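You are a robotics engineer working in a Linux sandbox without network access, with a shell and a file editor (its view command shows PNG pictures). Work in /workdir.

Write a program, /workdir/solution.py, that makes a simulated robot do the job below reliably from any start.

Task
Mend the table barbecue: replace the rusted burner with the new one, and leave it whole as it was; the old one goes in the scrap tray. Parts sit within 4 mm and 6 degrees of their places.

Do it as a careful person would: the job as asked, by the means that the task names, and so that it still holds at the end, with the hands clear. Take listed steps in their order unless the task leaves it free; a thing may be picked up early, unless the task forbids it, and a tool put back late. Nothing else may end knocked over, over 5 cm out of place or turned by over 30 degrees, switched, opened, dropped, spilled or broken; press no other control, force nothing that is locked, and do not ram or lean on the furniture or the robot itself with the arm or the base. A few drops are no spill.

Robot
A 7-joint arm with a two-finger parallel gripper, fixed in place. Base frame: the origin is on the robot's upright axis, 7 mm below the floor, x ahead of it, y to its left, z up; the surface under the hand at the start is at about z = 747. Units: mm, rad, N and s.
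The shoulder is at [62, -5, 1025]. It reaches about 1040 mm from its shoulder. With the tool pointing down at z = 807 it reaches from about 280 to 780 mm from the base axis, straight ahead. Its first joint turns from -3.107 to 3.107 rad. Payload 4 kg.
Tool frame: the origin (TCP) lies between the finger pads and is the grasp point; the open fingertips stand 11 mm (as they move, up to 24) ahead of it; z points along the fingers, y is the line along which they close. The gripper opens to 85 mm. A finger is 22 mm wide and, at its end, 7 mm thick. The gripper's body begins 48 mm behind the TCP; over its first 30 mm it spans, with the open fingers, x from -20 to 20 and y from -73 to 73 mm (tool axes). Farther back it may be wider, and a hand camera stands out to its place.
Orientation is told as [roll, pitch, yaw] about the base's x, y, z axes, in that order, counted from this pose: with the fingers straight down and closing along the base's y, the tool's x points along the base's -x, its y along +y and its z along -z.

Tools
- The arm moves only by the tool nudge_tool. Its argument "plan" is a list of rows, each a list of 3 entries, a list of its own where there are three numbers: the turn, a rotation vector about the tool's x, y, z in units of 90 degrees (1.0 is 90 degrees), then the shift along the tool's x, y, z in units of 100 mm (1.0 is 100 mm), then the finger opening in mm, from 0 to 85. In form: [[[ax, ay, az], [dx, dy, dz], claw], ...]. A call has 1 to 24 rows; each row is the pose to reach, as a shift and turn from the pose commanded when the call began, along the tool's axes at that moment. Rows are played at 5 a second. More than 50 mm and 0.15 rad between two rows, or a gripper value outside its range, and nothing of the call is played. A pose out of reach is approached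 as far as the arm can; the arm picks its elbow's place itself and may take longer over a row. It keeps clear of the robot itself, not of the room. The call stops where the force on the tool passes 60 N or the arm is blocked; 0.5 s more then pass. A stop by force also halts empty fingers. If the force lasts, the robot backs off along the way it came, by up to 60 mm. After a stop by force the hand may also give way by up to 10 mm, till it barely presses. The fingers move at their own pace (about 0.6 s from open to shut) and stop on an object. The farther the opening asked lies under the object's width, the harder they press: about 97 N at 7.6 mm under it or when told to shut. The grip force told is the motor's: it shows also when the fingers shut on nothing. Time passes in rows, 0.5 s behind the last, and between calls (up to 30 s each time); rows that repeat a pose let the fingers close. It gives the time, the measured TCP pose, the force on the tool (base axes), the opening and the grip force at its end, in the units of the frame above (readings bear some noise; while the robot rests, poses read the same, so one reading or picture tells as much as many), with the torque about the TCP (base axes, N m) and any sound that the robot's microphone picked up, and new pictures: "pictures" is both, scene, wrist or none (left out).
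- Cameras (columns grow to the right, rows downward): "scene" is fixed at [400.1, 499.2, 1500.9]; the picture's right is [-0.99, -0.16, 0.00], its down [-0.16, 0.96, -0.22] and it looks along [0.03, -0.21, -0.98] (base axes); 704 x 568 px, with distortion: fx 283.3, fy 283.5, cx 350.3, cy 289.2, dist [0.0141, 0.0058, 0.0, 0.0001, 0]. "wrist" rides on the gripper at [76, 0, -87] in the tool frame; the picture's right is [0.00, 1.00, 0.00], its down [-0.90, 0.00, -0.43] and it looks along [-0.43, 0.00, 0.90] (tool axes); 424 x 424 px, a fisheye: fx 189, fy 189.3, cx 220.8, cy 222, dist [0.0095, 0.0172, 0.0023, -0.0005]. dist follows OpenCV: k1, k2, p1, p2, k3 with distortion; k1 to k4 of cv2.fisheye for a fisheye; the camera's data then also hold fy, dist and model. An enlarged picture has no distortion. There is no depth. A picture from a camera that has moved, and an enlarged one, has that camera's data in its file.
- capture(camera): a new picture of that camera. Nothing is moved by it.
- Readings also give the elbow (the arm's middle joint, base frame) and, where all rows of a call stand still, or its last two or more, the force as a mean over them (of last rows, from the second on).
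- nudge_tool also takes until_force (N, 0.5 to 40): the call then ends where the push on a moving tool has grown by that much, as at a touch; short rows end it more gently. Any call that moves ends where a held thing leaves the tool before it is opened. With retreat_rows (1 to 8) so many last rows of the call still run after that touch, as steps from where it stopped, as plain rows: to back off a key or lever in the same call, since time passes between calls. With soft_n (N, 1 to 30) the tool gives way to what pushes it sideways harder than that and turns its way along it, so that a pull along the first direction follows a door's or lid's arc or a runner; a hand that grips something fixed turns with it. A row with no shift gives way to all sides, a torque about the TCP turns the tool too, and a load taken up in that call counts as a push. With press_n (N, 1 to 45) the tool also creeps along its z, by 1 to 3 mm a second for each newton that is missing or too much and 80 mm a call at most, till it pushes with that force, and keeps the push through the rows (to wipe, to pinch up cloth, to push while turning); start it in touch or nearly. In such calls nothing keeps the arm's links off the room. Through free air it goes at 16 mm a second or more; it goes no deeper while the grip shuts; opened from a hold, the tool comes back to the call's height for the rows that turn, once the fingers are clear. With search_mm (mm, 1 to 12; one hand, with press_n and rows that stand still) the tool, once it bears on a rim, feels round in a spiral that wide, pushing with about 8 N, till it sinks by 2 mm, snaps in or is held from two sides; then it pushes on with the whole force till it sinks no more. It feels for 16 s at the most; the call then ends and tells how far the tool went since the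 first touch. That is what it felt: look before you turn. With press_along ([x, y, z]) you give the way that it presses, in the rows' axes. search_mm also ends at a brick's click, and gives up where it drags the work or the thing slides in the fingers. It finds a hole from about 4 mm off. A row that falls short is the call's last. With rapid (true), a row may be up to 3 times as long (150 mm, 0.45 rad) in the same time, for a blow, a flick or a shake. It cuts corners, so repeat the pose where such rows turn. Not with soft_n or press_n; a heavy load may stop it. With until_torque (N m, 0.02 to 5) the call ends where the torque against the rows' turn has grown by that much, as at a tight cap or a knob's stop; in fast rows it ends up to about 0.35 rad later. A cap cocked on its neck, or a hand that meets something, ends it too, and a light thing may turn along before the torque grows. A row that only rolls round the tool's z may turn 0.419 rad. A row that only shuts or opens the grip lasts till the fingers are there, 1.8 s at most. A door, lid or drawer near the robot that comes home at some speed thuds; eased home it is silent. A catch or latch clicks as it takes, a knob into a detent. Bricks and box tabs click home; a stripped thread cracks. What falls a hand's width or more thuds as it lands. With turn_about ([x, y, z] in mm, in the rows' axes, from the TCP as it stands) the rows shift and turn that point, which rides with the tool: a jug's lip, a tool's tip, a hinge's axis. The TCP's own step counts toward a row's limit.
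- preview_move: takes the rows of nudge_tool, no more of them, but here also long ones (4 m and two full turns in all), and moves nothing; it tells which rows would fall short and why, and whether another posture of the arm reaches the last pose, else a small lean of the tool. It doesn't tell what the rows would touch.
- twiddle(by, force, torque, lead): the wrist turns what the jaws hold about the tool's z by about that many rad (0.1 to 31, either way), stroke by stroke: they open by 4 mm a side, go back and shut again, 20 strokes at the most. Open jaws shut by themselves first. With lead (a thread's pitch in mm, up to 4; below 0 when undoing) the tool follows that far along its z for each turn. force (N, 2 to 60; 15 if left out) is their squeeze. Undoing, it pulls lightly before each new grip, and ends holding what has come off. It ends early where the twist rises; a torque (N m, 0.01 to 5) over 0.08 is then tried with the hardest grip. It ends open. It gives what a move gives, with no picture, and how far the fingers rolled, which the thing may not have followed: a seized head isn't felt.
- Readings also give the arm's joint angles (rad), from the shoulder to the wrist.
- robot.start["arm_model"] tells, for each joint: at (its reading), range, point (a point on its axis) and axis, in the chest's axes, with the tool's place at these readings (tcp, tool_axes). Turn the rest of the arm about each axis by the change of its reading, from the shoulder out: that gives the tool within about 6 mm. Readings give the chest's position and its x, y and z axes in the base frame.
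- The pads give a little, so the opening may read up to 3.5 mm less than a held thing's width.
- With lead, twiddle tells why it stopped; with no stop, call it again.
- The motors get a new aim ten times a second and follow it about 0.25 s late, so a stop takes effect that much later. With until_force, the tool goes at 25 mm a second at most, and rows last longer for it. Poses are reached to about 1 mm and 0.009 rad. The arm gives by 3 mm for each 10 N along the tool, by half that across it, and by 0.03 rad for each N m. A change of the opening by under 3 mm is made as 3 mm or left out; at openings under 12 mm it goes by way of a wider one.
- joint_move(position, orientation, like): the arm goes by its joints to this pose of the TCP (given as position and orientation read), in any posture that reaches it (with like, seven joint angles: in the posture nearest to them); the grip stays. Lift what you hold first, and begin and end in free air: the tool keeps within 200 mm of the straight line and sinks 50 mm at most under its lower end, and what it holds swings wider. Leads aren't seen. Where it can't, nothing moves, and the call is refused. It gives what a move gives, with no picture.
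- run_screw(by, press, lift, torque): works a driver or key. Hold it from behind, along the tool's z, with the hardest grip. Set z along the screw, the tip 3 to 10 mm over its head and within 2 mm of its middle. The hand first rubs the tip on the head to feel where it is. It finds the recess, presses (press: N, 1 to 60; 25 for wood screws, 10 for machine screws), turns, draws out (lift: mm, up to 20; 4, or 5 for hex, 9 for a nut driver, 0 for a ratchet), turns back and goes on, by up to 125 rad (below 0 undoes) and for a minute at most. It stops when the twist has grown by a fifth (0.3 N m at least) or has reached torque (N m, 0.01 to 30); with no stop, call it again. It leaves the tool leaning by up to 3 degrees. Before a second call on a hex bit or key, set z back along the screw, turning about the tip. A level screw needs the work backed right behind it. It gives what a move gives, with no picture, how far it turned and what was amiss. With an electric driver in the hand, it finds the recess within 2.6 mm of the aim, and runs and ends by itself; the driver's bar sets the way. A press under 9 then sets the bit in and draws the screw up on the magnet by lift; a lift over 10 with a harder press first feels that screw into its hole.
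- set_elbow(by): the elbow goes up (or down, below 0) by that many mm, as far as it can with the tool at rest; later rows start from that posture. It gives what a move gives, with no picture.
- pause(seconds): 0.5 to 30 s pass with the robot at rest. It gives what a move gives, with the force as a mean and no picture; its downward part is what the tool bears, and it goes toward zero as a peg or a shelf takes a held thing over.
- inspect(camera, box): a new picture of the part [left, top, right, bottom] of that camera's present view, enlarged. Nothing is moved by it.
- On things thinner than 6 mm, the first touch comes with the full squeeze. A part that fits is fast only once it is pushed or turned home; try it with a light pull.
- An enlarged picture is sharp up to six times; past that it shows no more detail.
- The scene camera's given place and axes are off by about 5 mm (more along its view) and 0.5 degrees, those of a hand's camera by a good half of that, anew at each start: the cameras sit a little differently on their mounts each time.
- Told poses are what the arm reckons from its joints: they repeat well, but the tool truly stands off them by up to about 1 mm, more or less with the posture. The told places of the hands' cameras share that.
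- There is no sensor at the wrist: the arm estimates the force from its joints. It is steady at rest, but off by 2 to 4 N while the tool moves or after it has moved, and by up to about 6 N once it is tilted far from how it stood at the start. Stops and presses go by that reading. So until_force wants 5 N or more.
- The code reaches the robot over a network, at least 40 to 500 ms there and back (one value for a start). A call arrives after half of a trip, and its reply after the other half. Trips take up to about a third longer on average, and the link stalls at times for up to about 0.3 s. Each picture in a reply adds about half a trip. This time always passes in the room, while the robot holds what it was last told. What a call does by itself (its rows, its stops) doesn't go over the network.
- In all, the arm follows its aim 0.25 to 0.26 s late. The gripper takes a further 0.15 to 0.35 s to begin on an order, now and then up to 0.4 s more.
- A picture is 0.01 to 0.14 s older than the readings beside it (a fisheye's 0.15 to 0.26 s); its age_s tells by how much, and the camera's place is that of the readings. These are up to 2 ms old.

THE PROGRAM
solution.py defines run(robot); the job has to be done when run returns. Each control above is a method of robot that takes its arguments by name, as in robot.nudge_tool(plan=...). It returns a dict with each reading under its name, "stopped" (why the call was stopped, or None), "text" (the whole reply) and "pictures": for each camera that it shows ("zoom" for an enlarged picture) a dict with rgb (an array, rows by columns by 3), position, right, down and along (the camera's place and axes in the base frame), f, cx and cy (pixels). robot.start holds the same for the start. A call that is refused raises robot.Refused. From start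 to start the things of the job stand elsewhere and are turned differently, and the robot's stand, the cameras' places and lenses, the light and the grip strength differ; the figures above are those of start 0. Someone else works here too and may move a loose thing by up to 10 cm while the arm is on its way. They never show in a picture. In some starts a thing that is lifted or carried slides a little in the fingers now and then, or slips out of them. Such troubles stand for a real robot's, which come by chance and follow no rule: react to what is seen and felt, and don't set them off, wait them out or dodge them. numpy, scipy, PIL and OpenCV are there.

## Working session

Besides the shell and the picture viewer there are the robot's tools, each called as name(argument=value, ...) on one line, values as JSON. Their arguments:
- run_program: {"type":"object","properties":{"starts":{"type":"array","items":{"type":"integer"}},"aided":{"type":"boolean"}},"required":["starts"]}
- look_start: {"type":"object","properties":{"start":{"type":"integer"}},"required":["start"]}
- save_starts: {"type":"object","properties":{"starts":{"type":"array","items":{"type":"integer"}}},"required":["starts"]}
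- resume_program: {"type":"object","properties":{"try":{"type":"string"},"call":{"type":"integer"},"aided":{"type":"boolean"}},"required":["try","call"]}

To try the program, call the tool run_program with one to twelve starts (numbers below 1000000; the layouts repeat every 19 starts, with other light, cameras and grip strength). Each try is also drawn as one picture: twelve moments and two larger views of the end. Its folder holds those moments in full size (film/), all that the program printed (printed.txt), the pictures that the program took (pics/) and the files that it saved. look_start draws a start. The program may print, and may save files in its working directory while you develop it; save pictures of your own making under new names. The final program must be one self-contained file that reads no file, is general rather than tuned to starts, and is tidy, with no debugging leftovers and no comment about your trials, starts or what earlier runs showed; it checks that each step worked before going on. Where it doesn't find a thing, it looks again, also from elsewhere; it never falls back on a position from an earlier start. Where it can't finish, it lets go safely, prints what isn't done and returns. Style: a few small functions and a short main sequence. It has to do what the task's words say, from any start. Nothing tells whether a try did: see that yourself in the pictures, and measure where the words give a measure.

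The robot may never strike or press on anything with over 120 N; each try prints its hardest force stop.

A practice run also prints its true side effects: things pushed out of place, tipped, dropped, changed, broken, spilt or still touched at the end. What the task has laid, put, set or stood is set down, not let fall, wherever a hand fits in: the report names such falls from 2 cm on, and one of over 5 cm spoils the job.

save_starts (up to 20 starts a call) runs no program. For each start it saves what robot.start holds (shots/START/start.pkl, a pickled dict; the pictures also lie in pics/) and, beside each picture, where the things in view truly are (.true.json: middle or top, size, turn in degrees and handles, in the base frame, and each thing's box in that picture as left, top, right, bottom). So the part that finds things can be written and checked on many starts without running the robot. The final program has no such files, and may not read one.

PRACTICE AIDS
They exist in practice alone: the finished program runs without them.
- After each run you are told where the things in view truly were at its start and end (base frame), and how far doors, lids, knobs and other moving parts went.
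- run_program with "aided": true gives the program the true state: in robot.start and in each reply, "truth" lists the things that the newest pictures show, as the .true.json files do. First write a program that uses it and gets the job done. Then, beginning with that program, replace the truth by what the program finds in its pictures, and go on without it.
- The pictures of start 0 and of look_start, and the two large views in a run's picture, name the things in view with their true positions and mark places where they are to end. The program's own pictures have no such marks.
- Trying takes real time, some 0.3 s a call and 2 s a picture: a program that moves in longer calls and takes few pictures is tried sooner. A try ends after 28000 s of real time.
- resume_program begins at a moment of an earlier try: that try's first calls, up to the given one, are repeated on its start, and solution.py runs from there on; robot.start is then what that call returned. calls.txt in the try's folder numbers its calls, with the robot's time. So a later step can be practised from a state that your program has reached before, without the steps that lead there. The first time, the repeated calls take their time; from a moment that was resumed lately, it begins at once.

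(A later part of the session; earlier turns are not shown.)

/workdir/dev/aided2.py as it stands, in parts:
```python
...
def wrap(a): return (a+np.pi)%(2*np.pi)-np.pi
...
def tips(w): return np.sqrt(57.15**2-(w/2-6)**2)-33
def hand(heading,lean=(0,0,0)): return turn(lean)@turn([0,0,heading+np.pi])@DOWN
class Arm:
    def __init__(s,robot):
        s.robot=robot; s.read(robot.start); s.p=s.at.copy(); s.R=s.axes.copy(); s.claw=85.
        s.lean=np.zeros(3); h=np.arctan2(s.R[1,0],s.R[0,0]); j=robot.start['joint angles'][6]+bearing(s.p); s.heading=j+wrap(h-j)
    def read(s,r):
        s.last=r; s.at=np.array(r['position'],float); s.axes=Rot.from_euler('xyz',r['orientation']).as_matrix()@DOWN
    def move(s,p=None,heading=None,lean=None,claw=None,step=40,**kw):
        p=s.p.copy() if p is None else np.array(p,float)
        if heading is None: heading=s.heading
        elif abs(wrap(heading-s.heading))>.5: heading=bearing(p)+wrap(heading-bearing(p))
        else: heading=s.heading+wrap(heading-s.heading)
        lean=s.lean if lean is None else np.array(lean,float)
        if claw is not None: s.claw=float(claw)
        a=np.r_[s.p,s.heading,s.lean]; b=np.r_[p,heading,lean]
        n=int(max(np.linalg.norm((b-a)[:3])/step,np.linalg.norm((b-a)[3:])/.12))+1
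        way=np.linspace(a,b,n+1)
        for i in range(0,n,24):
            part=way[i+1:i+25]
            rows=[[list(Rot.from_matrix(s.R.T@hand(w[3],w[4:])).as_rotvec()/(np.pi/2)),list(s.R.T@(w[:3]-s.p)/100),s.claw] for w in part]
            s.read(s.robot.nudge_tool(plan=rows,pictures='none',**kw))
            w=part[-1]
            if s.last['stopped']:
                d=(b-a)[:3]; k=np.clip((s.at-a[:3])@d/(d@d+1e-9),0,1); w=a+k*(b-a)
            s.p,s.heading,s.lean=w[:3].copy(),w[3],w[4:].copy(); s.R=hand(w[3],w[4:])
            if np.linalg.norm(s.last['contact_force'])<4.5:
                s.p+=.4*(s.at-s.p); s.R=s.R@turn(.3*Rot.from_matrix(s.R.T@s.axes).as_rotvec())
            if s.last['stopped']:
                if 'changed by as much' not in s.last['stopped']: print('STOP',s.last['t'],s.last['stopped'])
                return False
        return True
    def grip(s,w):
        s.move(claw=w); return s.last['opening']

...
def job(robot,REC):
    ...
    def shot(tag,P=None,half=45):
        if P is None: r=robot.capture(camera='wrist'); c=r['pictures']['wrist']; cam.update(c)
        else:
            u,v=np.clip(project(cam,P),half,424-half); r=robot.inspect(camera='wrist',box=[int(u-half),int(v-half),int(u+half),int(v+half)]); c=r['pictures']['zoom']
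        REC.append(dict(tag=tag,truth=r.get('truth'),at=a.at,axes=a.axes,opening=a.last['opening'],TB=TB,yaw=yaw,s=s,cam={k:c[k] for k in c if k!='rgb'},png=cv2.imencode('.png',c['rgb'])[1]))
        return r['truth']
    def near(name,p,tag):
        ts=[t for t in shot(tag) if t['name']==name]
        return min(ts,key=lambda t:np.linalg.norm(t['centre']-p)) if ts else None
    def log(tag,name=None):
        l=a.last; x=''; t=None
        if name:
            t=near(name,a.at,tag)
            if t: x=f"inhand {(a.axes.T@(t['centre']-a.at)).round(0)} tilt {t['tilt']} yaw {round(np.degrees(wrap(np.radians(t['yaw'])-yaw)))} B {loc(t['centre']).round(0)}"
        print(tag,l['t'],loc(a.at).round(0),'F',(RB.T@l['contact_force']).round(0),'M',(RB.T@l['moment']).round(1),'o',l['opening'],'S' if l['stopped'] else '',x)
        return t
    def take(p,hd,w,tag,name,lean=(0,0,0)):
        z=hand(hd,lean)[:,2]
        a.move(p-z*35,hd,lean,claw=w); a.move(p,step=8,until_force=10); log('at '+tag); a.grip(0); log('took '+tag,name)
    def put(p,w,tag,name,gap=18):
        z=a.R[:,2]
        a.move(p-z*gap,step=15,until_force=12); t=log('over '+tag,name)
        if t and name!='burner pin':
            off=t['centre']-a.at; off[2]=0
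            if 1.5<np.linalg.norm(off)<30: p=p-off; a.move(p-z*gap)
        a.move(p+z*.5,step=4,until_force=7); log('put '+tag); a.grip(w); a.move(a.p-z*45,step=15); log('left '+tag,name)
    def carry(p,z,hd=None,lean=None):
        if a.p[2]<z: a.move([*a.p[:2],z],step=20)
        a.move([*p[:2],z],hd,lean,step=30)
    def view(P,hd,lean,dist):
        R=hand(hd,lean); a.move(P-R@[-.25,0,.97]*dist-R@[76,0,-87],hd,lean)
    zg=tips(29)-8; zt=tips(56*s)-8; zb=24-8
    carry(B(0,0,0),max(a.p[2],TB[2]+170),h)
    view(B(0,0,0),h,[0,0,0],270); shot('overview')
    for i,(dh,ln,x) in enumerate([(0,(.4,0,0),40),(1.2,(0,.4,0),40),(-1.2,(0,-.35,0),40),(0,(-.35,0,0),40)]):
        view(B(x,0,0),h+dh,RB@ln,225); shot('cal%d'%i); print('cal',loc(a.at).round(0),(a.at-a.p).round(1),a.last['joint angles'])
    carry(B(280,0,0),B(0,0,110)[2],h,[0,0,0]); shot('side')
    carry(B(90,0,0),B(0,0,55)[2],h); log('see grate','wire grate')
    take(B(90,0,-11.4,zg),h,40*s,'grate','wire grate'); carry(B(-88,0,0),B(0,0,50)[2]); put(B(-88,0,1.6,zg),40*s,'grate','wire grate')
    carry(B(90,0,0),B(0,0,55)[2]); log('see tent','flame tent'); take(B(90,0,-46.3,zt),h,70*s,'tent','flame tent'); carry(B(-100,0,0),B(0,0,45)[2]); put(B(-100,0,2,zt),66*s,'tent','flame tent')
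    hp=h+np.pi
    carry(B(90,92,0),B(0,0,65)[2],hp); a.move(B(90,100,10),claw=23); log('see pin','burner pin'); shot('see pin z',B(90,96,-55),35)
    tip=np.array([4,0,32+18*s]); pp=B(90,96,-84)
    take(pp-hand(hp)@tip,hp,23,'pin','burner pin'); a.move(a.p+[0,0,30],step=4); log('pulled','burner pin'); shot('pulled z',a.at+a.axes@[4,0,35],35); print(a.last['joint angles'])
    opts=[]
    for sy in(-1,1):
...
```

View /workdir/pics/a.png

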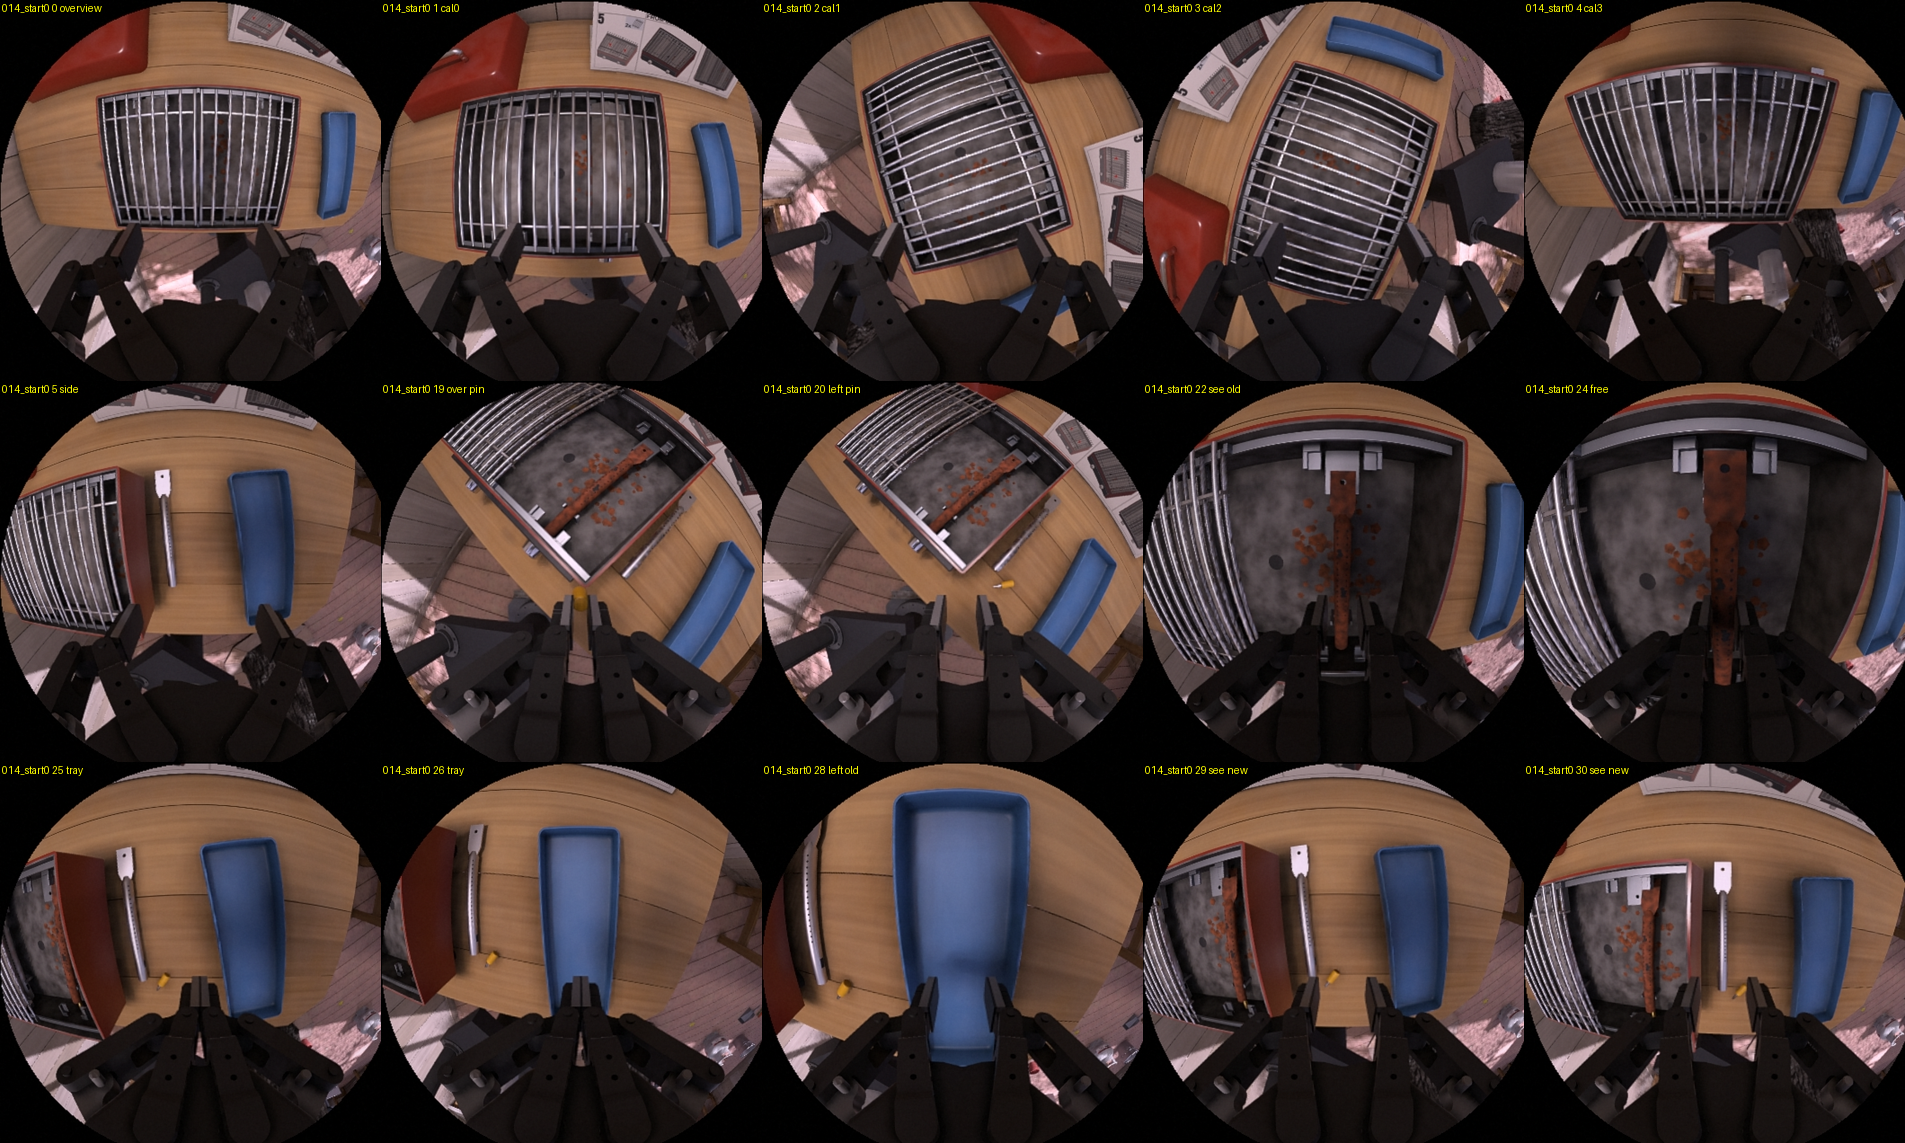

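```bash
cd /workdir && python3 - <<'E'
import re
s=open('dev/aided2.py').read()
s=s.replace("""                if 'changed by as much' not in s.last['stopped']: print('STOP',s.last['t'],s.last['stopped'])
""","""                if 'changed by as much' not in s.last['stopped']: say('STOP',s.last['t'],s.last['stopped'][:70],both=True)
                if 'left the tool' in s.last['stopped']: raise Slip()
""")
s=s.replace("class Arm:","""LOG=open('log.txt','w')
def say(*a,both=False):
    print(*a,file=LOG,flush=True)
    if both: print(*a)
class Slip(Exception): pass
class Arm:""")
s=s.replace("    def grip(s,w):","""    def wiggle(s,force,along,n,about):
        rows=[[[0,0,x/(np.pi/2)],[0,0,0],s.claw] for x in ([.2,-.2]*n+[0,0])]
        s.read(s.robot.nudge_tool(plan=rows,pictures='none',press_n=force,press_along=[0,0,along],turn_about=list(about)))
        s.p[2]=s.at[2]
        if s.last['stopped']: say('wiggle',s.last['stopped'][:90],both=True)
    def grip(s,w):""")
i=s.index("    zg=tips(29)-8"); j=s.index("    carry(B(90,0,0),B(0,0,55)[2],h); log('see grate'")
s=s[:j].replace("print(tag,","say(tag,").replace("print('cal'","say('cal'")+'''    def fetch(name,guess,w,dz,tag,high,z0=None):
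        for k in range(3):
            carry(guess,B(0,0,high)[2],h if k==0 else None,[0,0,0]); t=log('see '+tag,name)
            ts=[t for t in REC[-1]['truth'] if t['name']==name and np.linalg.norm(loc(t['centre'])-[-90,0,-16 if 'grate' in name else -35])>7]
            t=min(ts,key=lambda t:np.linalg.norm(t['centre']-guess)); c=np.array(t['centre'])
            if np.linalg.norm((c-guess)[:2])<15: break
            say('MOVED',tag,loc(c).round(0),t['tilt'],both=True); guess=c
        th=np.radians(t['yaw']+90); th=h+wrap(2*(th-h))/2
        take(c+UP*dz,th,w,tag,name)
        if a.last['opening']<5: raise Slip()
    def retry(f,name):
        for k in range(3):
            try: return f(k)
            except Slip:
                robot.pause(seconds=1); t=log('slipped',name); a.move(a.p+UP*20); say('SLIP',f.__name__,loc(a.at).round(0),t and (loc(t['centre']).round(0),t['tilt'],round(np.degrees(wrap(np.radians(t['yaw'])-yaw)))),both=True)
    def grate_off(k): fetch('wire grate',B(90,0,-16),40*s,zg+4.2*s,'grate',55); carry(B(-88,0,0),B(0,0,50)[2],h); put(B(-88,0,1.6,zg),40*s,'grate','wire grate')
    def tent_off(k): fetch('flame tent',B(90,0,-35),70*s,zt-11*s,'tent',55); carry(B(-100,0,0),B(0,0,45)[2],h); put(B(-100,0,2,zt),66*s,'tent','flame tent')
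    hp=h+np.pi; tip=np.array([-4,0,32+18*s]); pp=B(90,96,-84); opts=[]
    for sy in(-1,1):
        out=RB@[1,sy,0]/2**.5; lean=np.cross(UP,out)*np.radians(23); hd=np.arctan2(-out[1],-out[0]); R=hand(hd,lean)
        p=B(170.5,125.1*sy,-13.4)-R@tip; opts.append((abs(np.linalg.norm(p-R[:,2]*310-[60,0,1025])-480),p,hd,lean))
    _,pk,hd,lean=min(opts,key=lambda o:o[0])
    def pin_off(k):
        if k: return
        carry(B(90,92,0),B(0,0,65)[2],hp); a.move(B(90,92,10),claw=23); t=log('see pin','burner pin'); shot('see pin z',B(90,96,-55),35)
        take(pp-hand(hp)@tip,hp,23,'pin','burner pin'); z0=a.at[2]
        for i in range(8):
            a.wiggle(12,-1,6,[-4,0,0]); log('wiggle')
            if a.at[2]>z0+17: break
        say('pin wiggles',i+1,both=True)
        a.move(pp-hand(hp)@tip+UP*30,step=10); log('pulled','burner pin'); shot('pulled z',a.at+a.axes@[-4,0,35],35); say(a.last['joint angles'])
        carry(pk-hand(hd,lean)[:,2]*40,B(0,0,80)[2],hd,lean); put(pk,23,'pin','burner pin'); shot('left pin z',pk+a.axes@[-4,0,28],30); say(a.last['joint angles']); return True
    def old_out(k):
        fetch('rusted burner',B(90,-8,-68),36,zb,'old',85)
        if k==0: a.move(B(90,12,-68.3,zb),step=4,until_force=20); log('slid'); a.move(B(90,12,-50,zb),step=6,until_force=10); a.move(B(90,1,-36,zb),step=6,until_force=10); log('free','rusted burner')
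        elif loc(a.at)[0]<180: a.move(a.p+UP*15,step=6,until_force=10); a.move(B(90,1,-36,zb),h,step=6,until_force=10); log('free','rusted burner')
        carry(B(200,0,0),B(0,0,55)[2]); carry(B(330,0,0),B(0,0,55)[2])
        for k in range(2):
            t=near('scrap tray',a.at,'tray'); th=np.radians(t['yaw']+90); th=h+wrap(2*(th-h))/2; p=np.array([*t['centre'][:2],t['foot_top_z'][0]+4+9.5*s+zb]); say('tray',loc(t['centre']).round(0),t['yaw'])
            carry(p,a.p[2],th)
        put(p,36,'old','rusted burner',45)
    def new_in(k):
        carry(B(280,0,0),B(0,0,70)[2],h)
        for k in range(7):
            ts=[t for t in shot('see new') if t['name']=='burner' and np.linalg.norm(loc(t['centre'])-[-90,-9,-69])>9]; t=ts[0]
            c=np.array(t['centre']); say('new',loc(c).round(0),t['yaw'],t['tilt']); th=np.radians(t['yaw']+90)
            if np.linalg.norm((c-a.p)[:2])>35 or abs(wrap(th-a.heading))>.1: carry(c,B(0,0,70)[2],th); continue
            gap=(loc(c)[0]-182.3)*s
            if gap>71 or gap<0: break
            ax=np.array([np.cos(th),np.sin(th),0]); c=c+ax*(40 if ax@RB[:,0]>0 else -80); gap2=(loc(c)[0]-182.3)*s
            ax*=np.sign(ax@RB[:,1]); phi=max(0,np.arctan2(65,92)-np.arcsin((gap2-2.5)/np.hypot(65,92))); lean=ax*phi; r=9.5*s; w=2*r+5; e=min(7,(r-(w/2+7)*np.sin(phi))/np.cos(phi))
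            z=hand(th,lean)[:,2]; p=c-z*(tips(w)-e); say('drag',round(gap),round(gap2),round(np.degrees(phi)),round(e,1),both=True)
            a.move(p-z*170,th,lean,claw=w); a.move(p-z*35,step=20,until_force=12); log('over drag','burner'); a.move(p+z*3,step=4,until_force=6); log('at drag'); a.move(a.p-z*.7); a.grip(2*r-2.5); log('took drag','burner')
            a.move(a.p+RB[:,0]*(80-gap),step=10,until_force=15); log('dragged','burner'); a.grip(w+2); a.move(a.p-z*40); a.move(a.p+UP*30); a.move([*a.p[:2],B(0,0,70)[2]],None,[0,0,0])
        else: return
        a.move(c+UP*(zb+60),th,claw=30,step=20,until_force=12); log('low new','burner')
        take(c+UP*(zb+.5),th,30,'new','burner'); say(a.last['joint angles'])
        if a.last['opening']<5: raise Slip()
        carry(a.p,B(0,0,55)[2]); carry(B(90,0,0),B(0,0,55)[2],h); t=log('above new','burner'); off=t['centre']-a.at; off[2]=0
        if np.linalg.norm(off)>30: off*=0
        a.move(B(90,0,-36,zb)-off,step=15,until_force=10); log('in')
        a.move(B(90,11,-50,zb)-off,step=6,until_force=10); a.move(B(90,11,-68.6,zb)-off,step=4,until_force=7); log('down','burner')
        a.move(B(90,-8.6,-68.4,zb)-off,step=4,until_force=12); log('on','burner'); a.grip(36); a.move(a.p+UP*45,step=15); log('left new','burner'); shot('left new z',B(90,96,-66),30)
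    def pin_in(k):
        if k: return
        carry(pk-hand(hd,lean)[:,2]*45,B(0,0,85)[2]); a.move(pk-hand(hd,lean)[:,2]*45,hd,lean,claw=26); log('see pin2','burner pin'); shot('see pin2 z',pk+a.axes@[-4,0,28],30); take(pk,hd,26,'pin2','burner pin',lean)
        a.move(a.p-a.R[:,2]*30,step=10); carry(pp-hand(hp)@tip,B(0,0,80)[2],hp,[0,0,0]); a.move(pp-hand(hp)@tip+UP*30,step=15); t=log('above','burner pin'); shot('above z',a.at+a.axes@[-4,0,35],35)
        p=pp-hand(hp)@tip
        if t and np.linalg.norm(t['centre']-a.at)<50: p[:2]+=(pp-t['centre'])[:2]*.7
        for n,(dx,dy) in enumerate(((0,0),(0,1.5),(0,-1.5),(1.5,0),(-1.5,0))):
            q=p+RB@[dx,dy,0]; a.move(q+UP*21); a.move(q+UP*8,step=2,until_force=7); log('probe')
            if a.at[2]<q[2]+15: break
        for i in range(5):
            z0=a.at[2]; a.wiggle(18,1,6,[-4,0,0]); log('wiggle')
            if a.at[2]>z0-.3: break
        say('probes',n+1,'wiggles',i+1,both=True)
        log('pinned','burner pin'); a.move(); a.grip(23); a.move(a.p+UP*45,step=15); log('left pin2','burner pin'); shot('left pin2 z',B(90,96,-55),35)
    def tent_in(k): fetch('flame tent',B(-100,0,14),66*s,zt-11*s,'tent2',75); carry(B(90,0,0),B(0,0,45)[2],h); put(B(90,0,-46.3,zt),70*s,'tent2','flame tent')
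    def grate_in(k): fetch('wire grate',B(-88,0,-3),40*s,zg+4.2*s,'grate2',60); carry(B(90,0,0),B(0,0,50)[2],h); put(B(90,0,-11.4,zg),40*s,'grate2','wire grate')
    retry(grate_off,'wire grate'); retry(tent_off,'flame tent'); ok=retry(pin_off,'burner pin'); retry(old_out,'rusted burner'); retry(new_in,'burner')
    if ok: retry(pin_in,'burner pin')
    retry(tent_in,'flame tent'); retry(grate_in,'wire grate')
    a.move(B(160,-30,170))
    print('END',*[f"{t['name'].split()[-1]}{loc(t['centre']).round(0).astype(int)}{t['tilt']}" for t in shot('end') if 'size' in t and 'centre' in t and loc(t['centre'])[0]>-40 and t['name']!='leaflet'])
'''
open('dev/aided2.py','w').write(s); open('solution.py','w').write(s)
E
```

```text
(no output)
```

run_program(starts=[0,2], aided=true)

```text
start 0: the program crashed; ended at 289 s after 186 calls; force stops 0; side effects: none; picture: runs/018_start0/film.png
truly, at the start (base frame, mm): burner middle [190.0, 583.0, 802.0], turned -45.0 degrees; burner middle [415.0, 409.0, 756.0], turned -42.0 degrees; flame tent middle [196.0, 589.0, 833.0], turned -45.0 degrees; flame tent middle [312.0, 473.0, 833.0], turned -45.0 degrees; wire grate middle [196.0, 589.0, 851.0], turned -45.0 degrees; wire grate middle [312.0, 473.0, 851.0], turned -45.0 degrees; scrap top [517.0, 252.0, 751.0], turned -33.0 degrees; scrap tray middle [517.0, 252.0, 764.0], turned -33.0 degrees; second barbecue dial middle [209.0, 370.0, 803.0], turned to 0.0 degrees (shut 0.0, open 90.0); table barbecue middle [250.0, 527.0, 806.0], turned -45.0 degrees
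truly, at the end (base frame, mm): burner middle [309.0, 467.0, 802.0], turned -46.0 degrees; flame tent middle [196.0, 588.0, 833.0], turned -45.0 degrees; flame tent middle [318.0, 469.0, 873.0], turned -45.0 degrees; wire grate middle [196.0, 588.0, 851.0], turned -45.0 degrees; wire grate middle [320.0, 461.0, 862.0], turned -45.0 degrees; burner pin middle [293.0, 360.0, 785.0], turned -39.0 degrees; rusted burner middle [518.0, 252.0, 760.0], turned -33.0 degrees; scrap top [517.0, 252.0, 751.0], turned -33.0 degrees; table barbecue middle [250.0, 526.0, 806.0], turned -45.0 degrees; scrap tray middle [517.0, 252.0, 764.0], turned -33.0 degrees; leaflet middle [689.0, 586.0, 876.0], turned -46.0 degrees
truly, parts that move: second barbecue dial turns from 0 (shut) to 90 (open) degrees: 0 at the start, 0 to 0 on the way, 0 at the end; first barbecue dial turns from 0 (shut) to 90 (open) degrees: 0 at the start, 0 to 0 on the way, 0 at the end
pin wiggles 1
drag 33 37 17 3.5
probes 1 wiggles 2
MOVED grate2 [107.  -3.  -4.] 8
STOP 288.9 stopped in row 1: the held thing left the tool; the commanded pose is 
Traceback (most recent call last):
  File "solution.py", line 119, in retry
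    try: return f(k)
                ~^^^
  File "solution.py", line 185, in grate_in
    def grate_in(k): fetch('wire grate',B(-88,0,-3),40*s,zg+4.2*s,'grate2',60); carry(B(90,0,0),B(0,0,50)[2],h); put(B(90,0,-11.4,zg),40*s,'grate2','wire grate')
                     ~~~~~^^^^^^^^^^^^^^^^^^^^^^^^^^^^^^^^^^^^^^^^^^^^^^^^^^^^
  File "solution.py", line 116, in fetch
    if a.last['opening']<5: raise Slip()
                            ^^^^^^^^^^^^
<run_path>.Slip

During handling of the above exception, another exception occurred:

Traceback (most recent call last):
  File "solution.py", line 60, in run
    try: job(robot,REC)
         ~~~^^^^^^^^^^^
  File "solution.py", line 188, in job
    retry(tent_in,'flame tent'); retry(grate_in,'wire grate')
                                 ~~~~~^^^^^^^^^^^^^^^^^^^^^^^
  File "solution.py", line 121, in retry
    robot.pause(seconds=1); t=log('slipped',name); a.move(a.p+UP*20); say('SLIP',f.__name__,loc(a.at).round(0),t and (loc(t['centre']).round(0),t['tilt'],round(np.degrees(wrap(np.radians(t['yaw'])-yaw)))),both=True)
                                                   ~~~~~~^^^^^^^^^^^
  File "solution.py", line 42, in move
    if 'left the tool' in s.last['stopped']: raise Slip()
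                                             ^^^^^^^^^^^^
<run_path>.Slip

start 2: the program ran to its end; ended at 325 s after 192 calls; force stops 0; side effects: none; picture: runs/018_start2/film.png
truly, at the start (base frame, mm): burner middle [317.0, 450.0, 745.0], turned 137.0 degrees; flame tent middle [60.0, 625.0, 823.0], turned -42.0 degrees; flame tent middle [185.0, 513.0, 823.0], turned -42.0 degrees; wire grate middle [60.0, 625.0, 842.0], turned -42.0 degrees; wire grate middle [185.0, 513.0, 842.0], turned -42.0 degrees; scrap top [395.0, 317.0, 740.0], turned -52.0 degrees; second barbecue dial middle [86.0, 403.0, 793.0], turned to 0.0 degrees (shut 0.0, open 90.0); table barbecue middle [119.0, 565.0, 796.0], turned -42.0 degrees; first barbecue dial middle [-39.0, 515.0, 793.0], turned to 0.0 degrees (shut 0.0, open 90.0); scrap tray middle [395.0, 317.0, 753.0], turned -52.0 degrees
truly, at the end (base frame, mm): burner middle [180.0, 507.0, 792.0], turned -41.0 degrees; flame tent middle [60.0, 625.0, 823.0], turned -42.0 degrees; flame tent middle [185.0, 513.0, 823.0], turned -42.0 degrees; wire grate middle [60.0, 625.0, 842.0], turned -42.0 degrees; wire grate middle [185.0, 513.0, 842.0], turned -42.0 degrees; burner pin middle [246.0, 581.0, 797.0], turned -13.0 degrees; rusted burner middle [395.0, 318.0, 749.0], turned -52.0 degrees; scrap top [395.0, 317.0, 740.0], turned -52.0 degrees; table barbecue middle [119.0, 565.0, 796.0], turned -42.0 degrees; scrap tray middle [395.0, 317.0, 753.0], turned -52.0 degrees; leaflet middle [572.0, 605.0, 876.0], turned -45.0 degrees
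truly, parts that move: second barbecue dial turns from 0 (shut) to 90 (open) degrees: 0 at the start, 0 to 0 on the way, 0 at the end; first barbecue dial turns from 0 (shut) to 90 (open) degrees: 0 at the start, 0 to 0 on the way, 0 at the end
pin wiggles 2
drag 54 55 7 6.6
probes 1 wiggles 2
END burner[ 90  -8 -69]0 tent[ 90   0 -36]0 grate[ 90   0 -16]0 pin[ 90  98 -64]0 burner[ 396   -5 -115]0 barbecue[  0  -6 -65]0 tray[ 397   -6 -111]0
```

```bash
cd /workdir; grep -n "" runs/018_start0/log.txt | sed -n '17,100p' | cut -c1-150 | grep -v "^..:at \|^..:see"; grep "wiggle\|probe\|pinned\|drag" runs/018_start2/log.txt | cut -c1-150
```

```text
19:took pin 76.3 [ 89.  91. -31.] F [-2. -0. -0.] M [0.1 0.2 0. ] o 12.9  inhand [-5. -1. 29.] tilt 1 yaw 0 B [ 90.  97. -63.]
20:wiggle 84.9 [91. 91.  5.] F [-1.  1. -0.] M [-0.2 -0.2  0. ] o 12.9  
21:pin wiggles 1
22:pulled 85.9 [91. 92.  2.] F [-1.  0. -2.] M [-0.  -0.2 -0.1] o 12.9  inhand [-4. -1. 30.] tilt 0 yaw 0 B [ 92.  97. -31.]
23:[0.735, 1.005, -0.764, 1.045, 0.649, 1.311, 2.522]
24:over pin 95.0 [ 187. -143.   56.] F [-2. -1. -2.] M [ 0.4 -0.2 -0.1] o 12.9  inhand [-4.  0. 30.] tilt 23 yaw -135 B [ 181. -137.   24.]
25:put pin 97.5 [ 182. -137.   38.] F [-2. -0. -1.] M [ 0.3 -0.1  0. ] o 12.9 S 
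26:left pin 100.5 [ 197. -151.   83.] F [-1.  1. -1.] M [-0.1 -0.1 -0.1] o 22.7  inhand [-12.   9. 165.] tilt 90 yaw 6 B [ 162. -102.  -88.]
27:[0.113, 0.199, -0.656, 2.164, -0.328, 0.564, 1.087]
30:took old 110.2 [ 90. -10. -52.] F [-1. -0. -2.] M [ 0.2 -0.1  0. ] o 17.6  inhand [ 1.  1. 15.] tilt 0 yaw 0 B [ 91.  -9. -69.]
31:slid 112.6 [ 90.  11. -51.] F [-0. -2. -2.] M [-0.1  0.1 -0. ] o 17.6  
32:free 115.5 [ 90.   2. -18.] F [-1. -1. -1.] M [ 0.1 -0.1  0.2] o 17.6  inhand [ 1.  1. 15.] tilt 0 yaw 0 B [ 91.   3. -34.]
33:tray [ 419.  -12. -111.] -33.0
34:tray [ 419.  -12. -111.] -33.0
35:over old 129.2 [418. -12. -49.] F [-2. -0. -2.] M [ 0.  -0.3  0.1] o 17.6  inhand [ 0.  1. 15.] tilt 0 yaw 12 B [419. -12. -66.]
36:put old 132.8 [418. -13. -99.] F [-0.  0. -1.] M [ 0.1 -0.1  0. ] o 17.6  
37:left old 135.9 [419. -12. -49.] F [-1.  1. -1.] M [-0.  -0.2  0. ] o 36.1  inhand [ 1.  1. 61.] tilt 0 yaw 12 B [ 419.  -12. -115.]
38:new [ 219.   30. -119.] -42.0 0
39:new [ 219.   30. -119.] -42.0 0
40:drag 33 37 17 3.5
41:over drag 150.0 [241. -56. -62.] F [-1.  0. -1.] M [ 0.1 -0.2  0.1] o 22.7  inhand [80.  0. 55.] tilt 0 yaw 3 B [ 219.   30. -119.]
43:took drag 155.7 [228. -57. -99.] F [-1. -0.  2.] M [ 0.1 -0.1  0.2] o 18.8  inhand [80.  1. 19.] tilt 0 yaw 3 B [ 219.   30. -119.]
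44:dragged 158.7 [279. -57. -99.] F [-3. -1.  3.] M [-0.2 -0.2 -0. ] o 18.8  inhand [81.  0. 19.] tilt 0 yaw 3 B [ 269.   31. -119.]
45:new [ 269.   31. -119.] -42.0 0
46:new [ 269.   31. -119.] -42.0 0
47:low new 171.2 [268.  31. -37.] F [-1.  2. -1.] M [-0.1 -0.1  0. ] o 30.0  inhand [ 0. -0. 75.] tilt 0 yaw 3 B [ 269.   31. -119.]
49:took new 176.2 [ 269.   31. -101.] F [-1.  0. -0.] M [-0.1 -0.1  0.1] o 17.6  inhand [ 0.  1. 16.] tilt 1 yaw 3 B [ 270.   31. -119.]
50:[0.742, 0.852, -0.044, 1.496, 0.044, 0.794, 0.033]
51:above new 183.0 [91.  0. 54.] F [-0.  0. -1.] M [-0.1 -0.1  0.1] o 17.6  inhand [-0.  0. 17.] tilt 0 yaw 0 B [91.  0. 36.]
52:in 186.9 [ 90.   0. -19.] F [-1.  1. -2.] M [-0.  -0.2  0.1] o 17.6  
53:down 190.1 [ 89.  11. -50.] F [-1. -1.  1.] M [ 0.2 -0.2  0.2] o 17.6  inhand [ 0.  1. 17.] tilt 0 yaw 0 B [ 90.  12. -69.]
54:on 192.3 [ 89.  -8. -50.] F [-0. -0. -2.] M [ 0.1 -0.1  0.1] o 17.6  inhand [ 1.  1. 17.] tilt 0 yaw 0 B [ 90.  -7. -69.]
55:left new 195.8 [90. -8. -2.] F [-1.  2. -1.] M [-0.2 -0.3 -0. ] o 36.1  inhand [ 1.  1. 62.] tilt 0 yaw 0 B [ 90.  -7. -69.]
58:took pin2 208.2 [ 182. -137.   37.] F [-1. -0. -1.] M [ 0.1 -0.1 -0. ] o 0.0  inhand [-12.  10. 119.] tilt 90 yaw 6 B [ 162. -102.  -88.]
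59:above 218.0 [90. 92.  2.] F [-1. -0. -1.] M [ 0.1 -0.2  0. ] o 0.0  inhand [177. -66.  82.] tilt 90 yaw 6 B [ 162. -102.  -88.]
60:probe 221.9 [ 90.  91. -22.] F [-1.  2. -0.] M [-0.2 -0.3  0. ] o 0.0  
61:wiggle 230.1 [ 88.  96. -42.] F [-2. -1. 18.] M [ 0.1 -0.1  0.1] o 0.0  
62:wiggle 238.3 [ 88.  96. -42.] F [-0.  0. 19.] M [-0.1  0.   0.1] o 0.0  
63:probes 1 wiggles 2
64:pinned 238.3 [ 88.  96. -42.] F [-0.  0. 19.] M [-0.1  0.   0.1] o 0.0  inhand [182. -67.  38.] tilt 90 yaw 6 B [ 162. -102.  -88.]
65:left pin2 243.1 [90. 92. -9.] F [ 0. -1. -2.] M [ 0.1 -0.1 -0.1] o 22.7  inhand [177. -67.  72.] tilt 90 yaw 6 B [ 162. -102.  -88.]
68:took tent2 258.3 [-99.   0.  20.] F [-1. -0.  4.] M [ 0.1 -0.  -0.1] o 52.1  inhand [1. 1. 5.] tilt 4 yaw 0 B [-98.   1.  14.]
69:over tent2 264.0 [90.  1. 23.] F [-2. -1. -2.] M [ 0.2 -0.2  0. ] o 51.5 S inhand [0. 2. 5.] tilt 1 yaw 0 B [92.  1. 18.]
70:put tent2 267.3 [87.  7. -6.] F [-0.  1. 32.] M [-0.2 -0.6  0. ] o 51.5  
71:left tent2 271.4 [89. -0. 16.] F [-2.  0.  0.] M [-0.  -0.3 -0. ] o 64.4  inhand [4. 6. 5.] tilt 3 yaw 0 B [95.  4. 11.]
73:MOVED grate2 [107.  -3.  -4.] 8
76:took grate2 285.2 [104.  -2.  46.] F [-4.  0.  5.] M [-0.1 -0.2 -0.1] o 0.0  inhand [-1.  2. 45.] tilt 8 yaw 0 B [107.  -3.  -4.]
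77:slipped 285.2 [104.  -2.  46.] F [-4.  0.  5.] M [-0.1 -0.2 -0.1] o 0.0  inhand [-1.  2. 45.] tilt 8 yaw 0 B [107.  -3.  -4.]
78:STOP 288.9 stopped in row 1: the held thing left the tool; the commanded pose is 
wiggle 87.7 [ 90.  92. -27.] F [  2.   0. -11.] M [-0.   0.2 -0. ] o 13.1  
wiggle 95.9 [89. 92. 58.] F [ 0.  1. -1.] M [-0.2  0.1  0. ] o 13.1  
pin wiggles 2
drag 54 55 7 6.6
over drag 170.8 [249. 130. -64.] F [-0.  1. -1.] M [-0.1 -0.  -0. ] o 22.7  inhand [80.  0. 52.] tilt 0 yaw 179 B [ 240.   44. -119.]
at drag 174.0 [ 243.  130. -102.] F [ 0. -1.  2.] M [-0.1  0.  -0.1] o 22.7  
took drag 176.5 [ 244.  131. -102.] F [1. 0. 2.] M [-0.1  0.  -0. ] o 18.4  inhand [81.  0. 16.] tilt 0 yaw 179 B [ 240.   44. -119.]
dragged 178.8 [ 270.  130. -102.] F [-3.  1.  2.] M [-0.2 -0.1 -0. ] o 18.4  inhand [81. -0. 16.] tilt 1 yaw 179 B [ 266.   44. -119.]
probe 250.4 [ 90.  93. -17.] F [-0.  0. -1.] M [-0.1  0.  -0.1] o 12.8 S 
wiggle 258.6 [ 90.  95. -33.] F [ 4. -4. 17.] M [-0.1 -0.2  0. ] o 12.8  
wiggle 266.8 [ 90.  95. -33.] F [ 3. -3. 17.] M [-0.1 -0.1  0.1] o 12.8  
probes 1 wiggles 2
pinned 266.8 [ 90.  95. -33.] F [ 3. -3. 17.] M [-0.1 -0.1  0.1] o 12.8  inhand [-2.  0. 29.] tilt 0 yaw 29 B [ 90.  98. -64.]
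```

```bash
cd /workdir && python3 - <<'E'
s=open('dev/aided2.py').read()
s=s.replace("    def fetch(name,guess,w,dz,tag,high,z0=None):\n        for k in range(3):\n            carry(guess,B(0,0,high)[2],h if k==0 else None,[0,0,0])",
"    def fetch(name,guess,w,dz,tag,high,back=0,h=h):\n        for k in range(3):\n            carry(guess-back*hand(h)[:,0],B(0,0,high)[2],h if k==0 else None,[0,0,0])")
s=s.replace("take(c+UP*dz,th,w,tag,name)","take(c+UP*dz-back*hand(th)[:,0],th,w,tag,name)")
s=s.replace("'tent',55); carry(B(-100,0,0),B(0,0,45)[2],h); put(B(-100,0,2,zt),66*s,'tent','flame tent')","'tent',55,58*s); carry(B(-200,0,0),B(0,0,45)[2],h-np.pi/2); put(B(-200,0,4.1,zt),70*s,'tent','flame tent',back=58*s)")
s=s.replace("fetch('flame tent',B(-100,0,14),66*s,zt-11*s,'tent2',75); carry(B(90,0,0),B(0,0,45)[2],h); put(B(90,0,-46.3,zt),70*s,'tent2','flame tent')","fetch('flame tent',B(-142,0,15),70*s,zt-11*s,'tent2',75,58*s,h-np.pi/2); carry(B(90,-58,0),B(0,0,45)[2],h); put(B(90,-58,-46.3,zt),70*s,'tent2','flame tent',back=58*s)")
s=s.replace("def put(p,w,tag,name,gap=18):","def put(p,w,tag,name,gap=18,back=0):").replace("off=t['centre']-a.at; off[2]=0\n            if 1.5<np.linalg.norm(off)<30: p=p-off; a.move(p-z*gap)","off=t['centre']-a.at-back*a.axes[:,0]; off[2]=0\n            if 2.5<np.linalg.norm(off)<30: say('SLID',tag,off.round(0),t['tilt'],both=True); p=p-off; a.move(p-z*gap)")
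s=s.replace("np.radians(23)","np.radians(20)").replace("B(170.5,125.1*sy,-13.4)-R@tip; opts.append((abs(np.linalg.norm(p-R[:,2]*310-[60,0,1025])-480),p,hd,lean))","B(171,125.6*sy,-13.5)-R@tip; opts.append((abs(np.linalg.norm(p-R[:,2]*310-[60,0,1025])-480),p,hd,lean,out))").replace("_,pk,hd,lean=min","_,pk,hd,lean,out=min")
s=s.replace("carry(pk-hand(hd,lean)[:,2]*40,B(0,0,80)[2],hd,lean); put(pk,23,'pin','burner pin');","carry(pk-out*3,B(0,0,80)[2],hd,lean); a.move(pk-out*3+UP*22); log('over pin','burner pin'); shot('over pin z',a.at+a.axes@[-4,0,40],35); a.move(pk-out*3+UP*4,step=5); log('pin low'); a.move(pk+out*2+UP*4,step=2); log('pin out'); a.move(pk+out*2-UP*2.5,step=2); log('pin down'); a.move(a.at); log('relaxed'); pk[:]=a.at; a.grip(23); a.move(a.p-a.R[:,2]*45,step=15); t=log('left pin','burner pin'); say('parked',t['tilt'],both=True)\n        if t['tilt']>40: return\n       ")
s=s.replace("robot.pause(seconds=1); t=log('slipped',name); a.move(a.p+UP*20);","robot.pause(seconds=1); t=log('slipped',name); a.grip(40); a.move(a.p+UP*20);")
s=s.replace("if 'left the tool' in s.last['stopped']: raise Slip()","if 'left the tool' in s.last['stopped'] and s.claw<20: raise Slip()")
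s=s.replace("a.move(); a.grip(23)","a.move(a.at); a.grip(23)")
open('dev/aided2.py','w').write(s); open('solution.py','w').write(s)
E
python3 -m py_compile solution.py && sed -n '/def pin_off/,/def old_out/p' solution.py | cut -c1-200
```

```text
    def pin_off(k):
        if k: return
        carry(B(90,92,0),B(0,0,65)[2],hp); a.move(B(90,92,10),claw=23); t=log('see pin','burner pin'); shot('see pin z',B(90,96,-55),35)
        take(pp-hand(hp)@tip,hp,23,'pin','burner pin'); z0=a.at[2]
        for i in range(8):
            a.wiggle(12,-1,6,[-4,0,0]); log('wiggle')
            if a.at[2]>z0+17: break
        say('pin wiggles',i+1,both=True)
        a.move(pp-hand(hp)@tip+UP*30,step=10); log('pulled','burner pin'); shot('pulled z',a.at+a.axes@[-4,0,35],35); say(a.last['joint angles'])
        carry(pk-out*3,B(0,0,80)[2],hd,lean); a.move(pk-out*3+UP*22); log('over pin','burner pin'); shot('over pin z',a.at+a.axes@[-4,0,40],35); a.move(pk-out*3+UP*4,step=5); log('pin low'); a.move(pk
        if t['tilt']>40: return
        shot('left pin z',pk+a.axes@[-4,0,28],30); say(a.last['joint angles']); return True
    def old_out(k):
```

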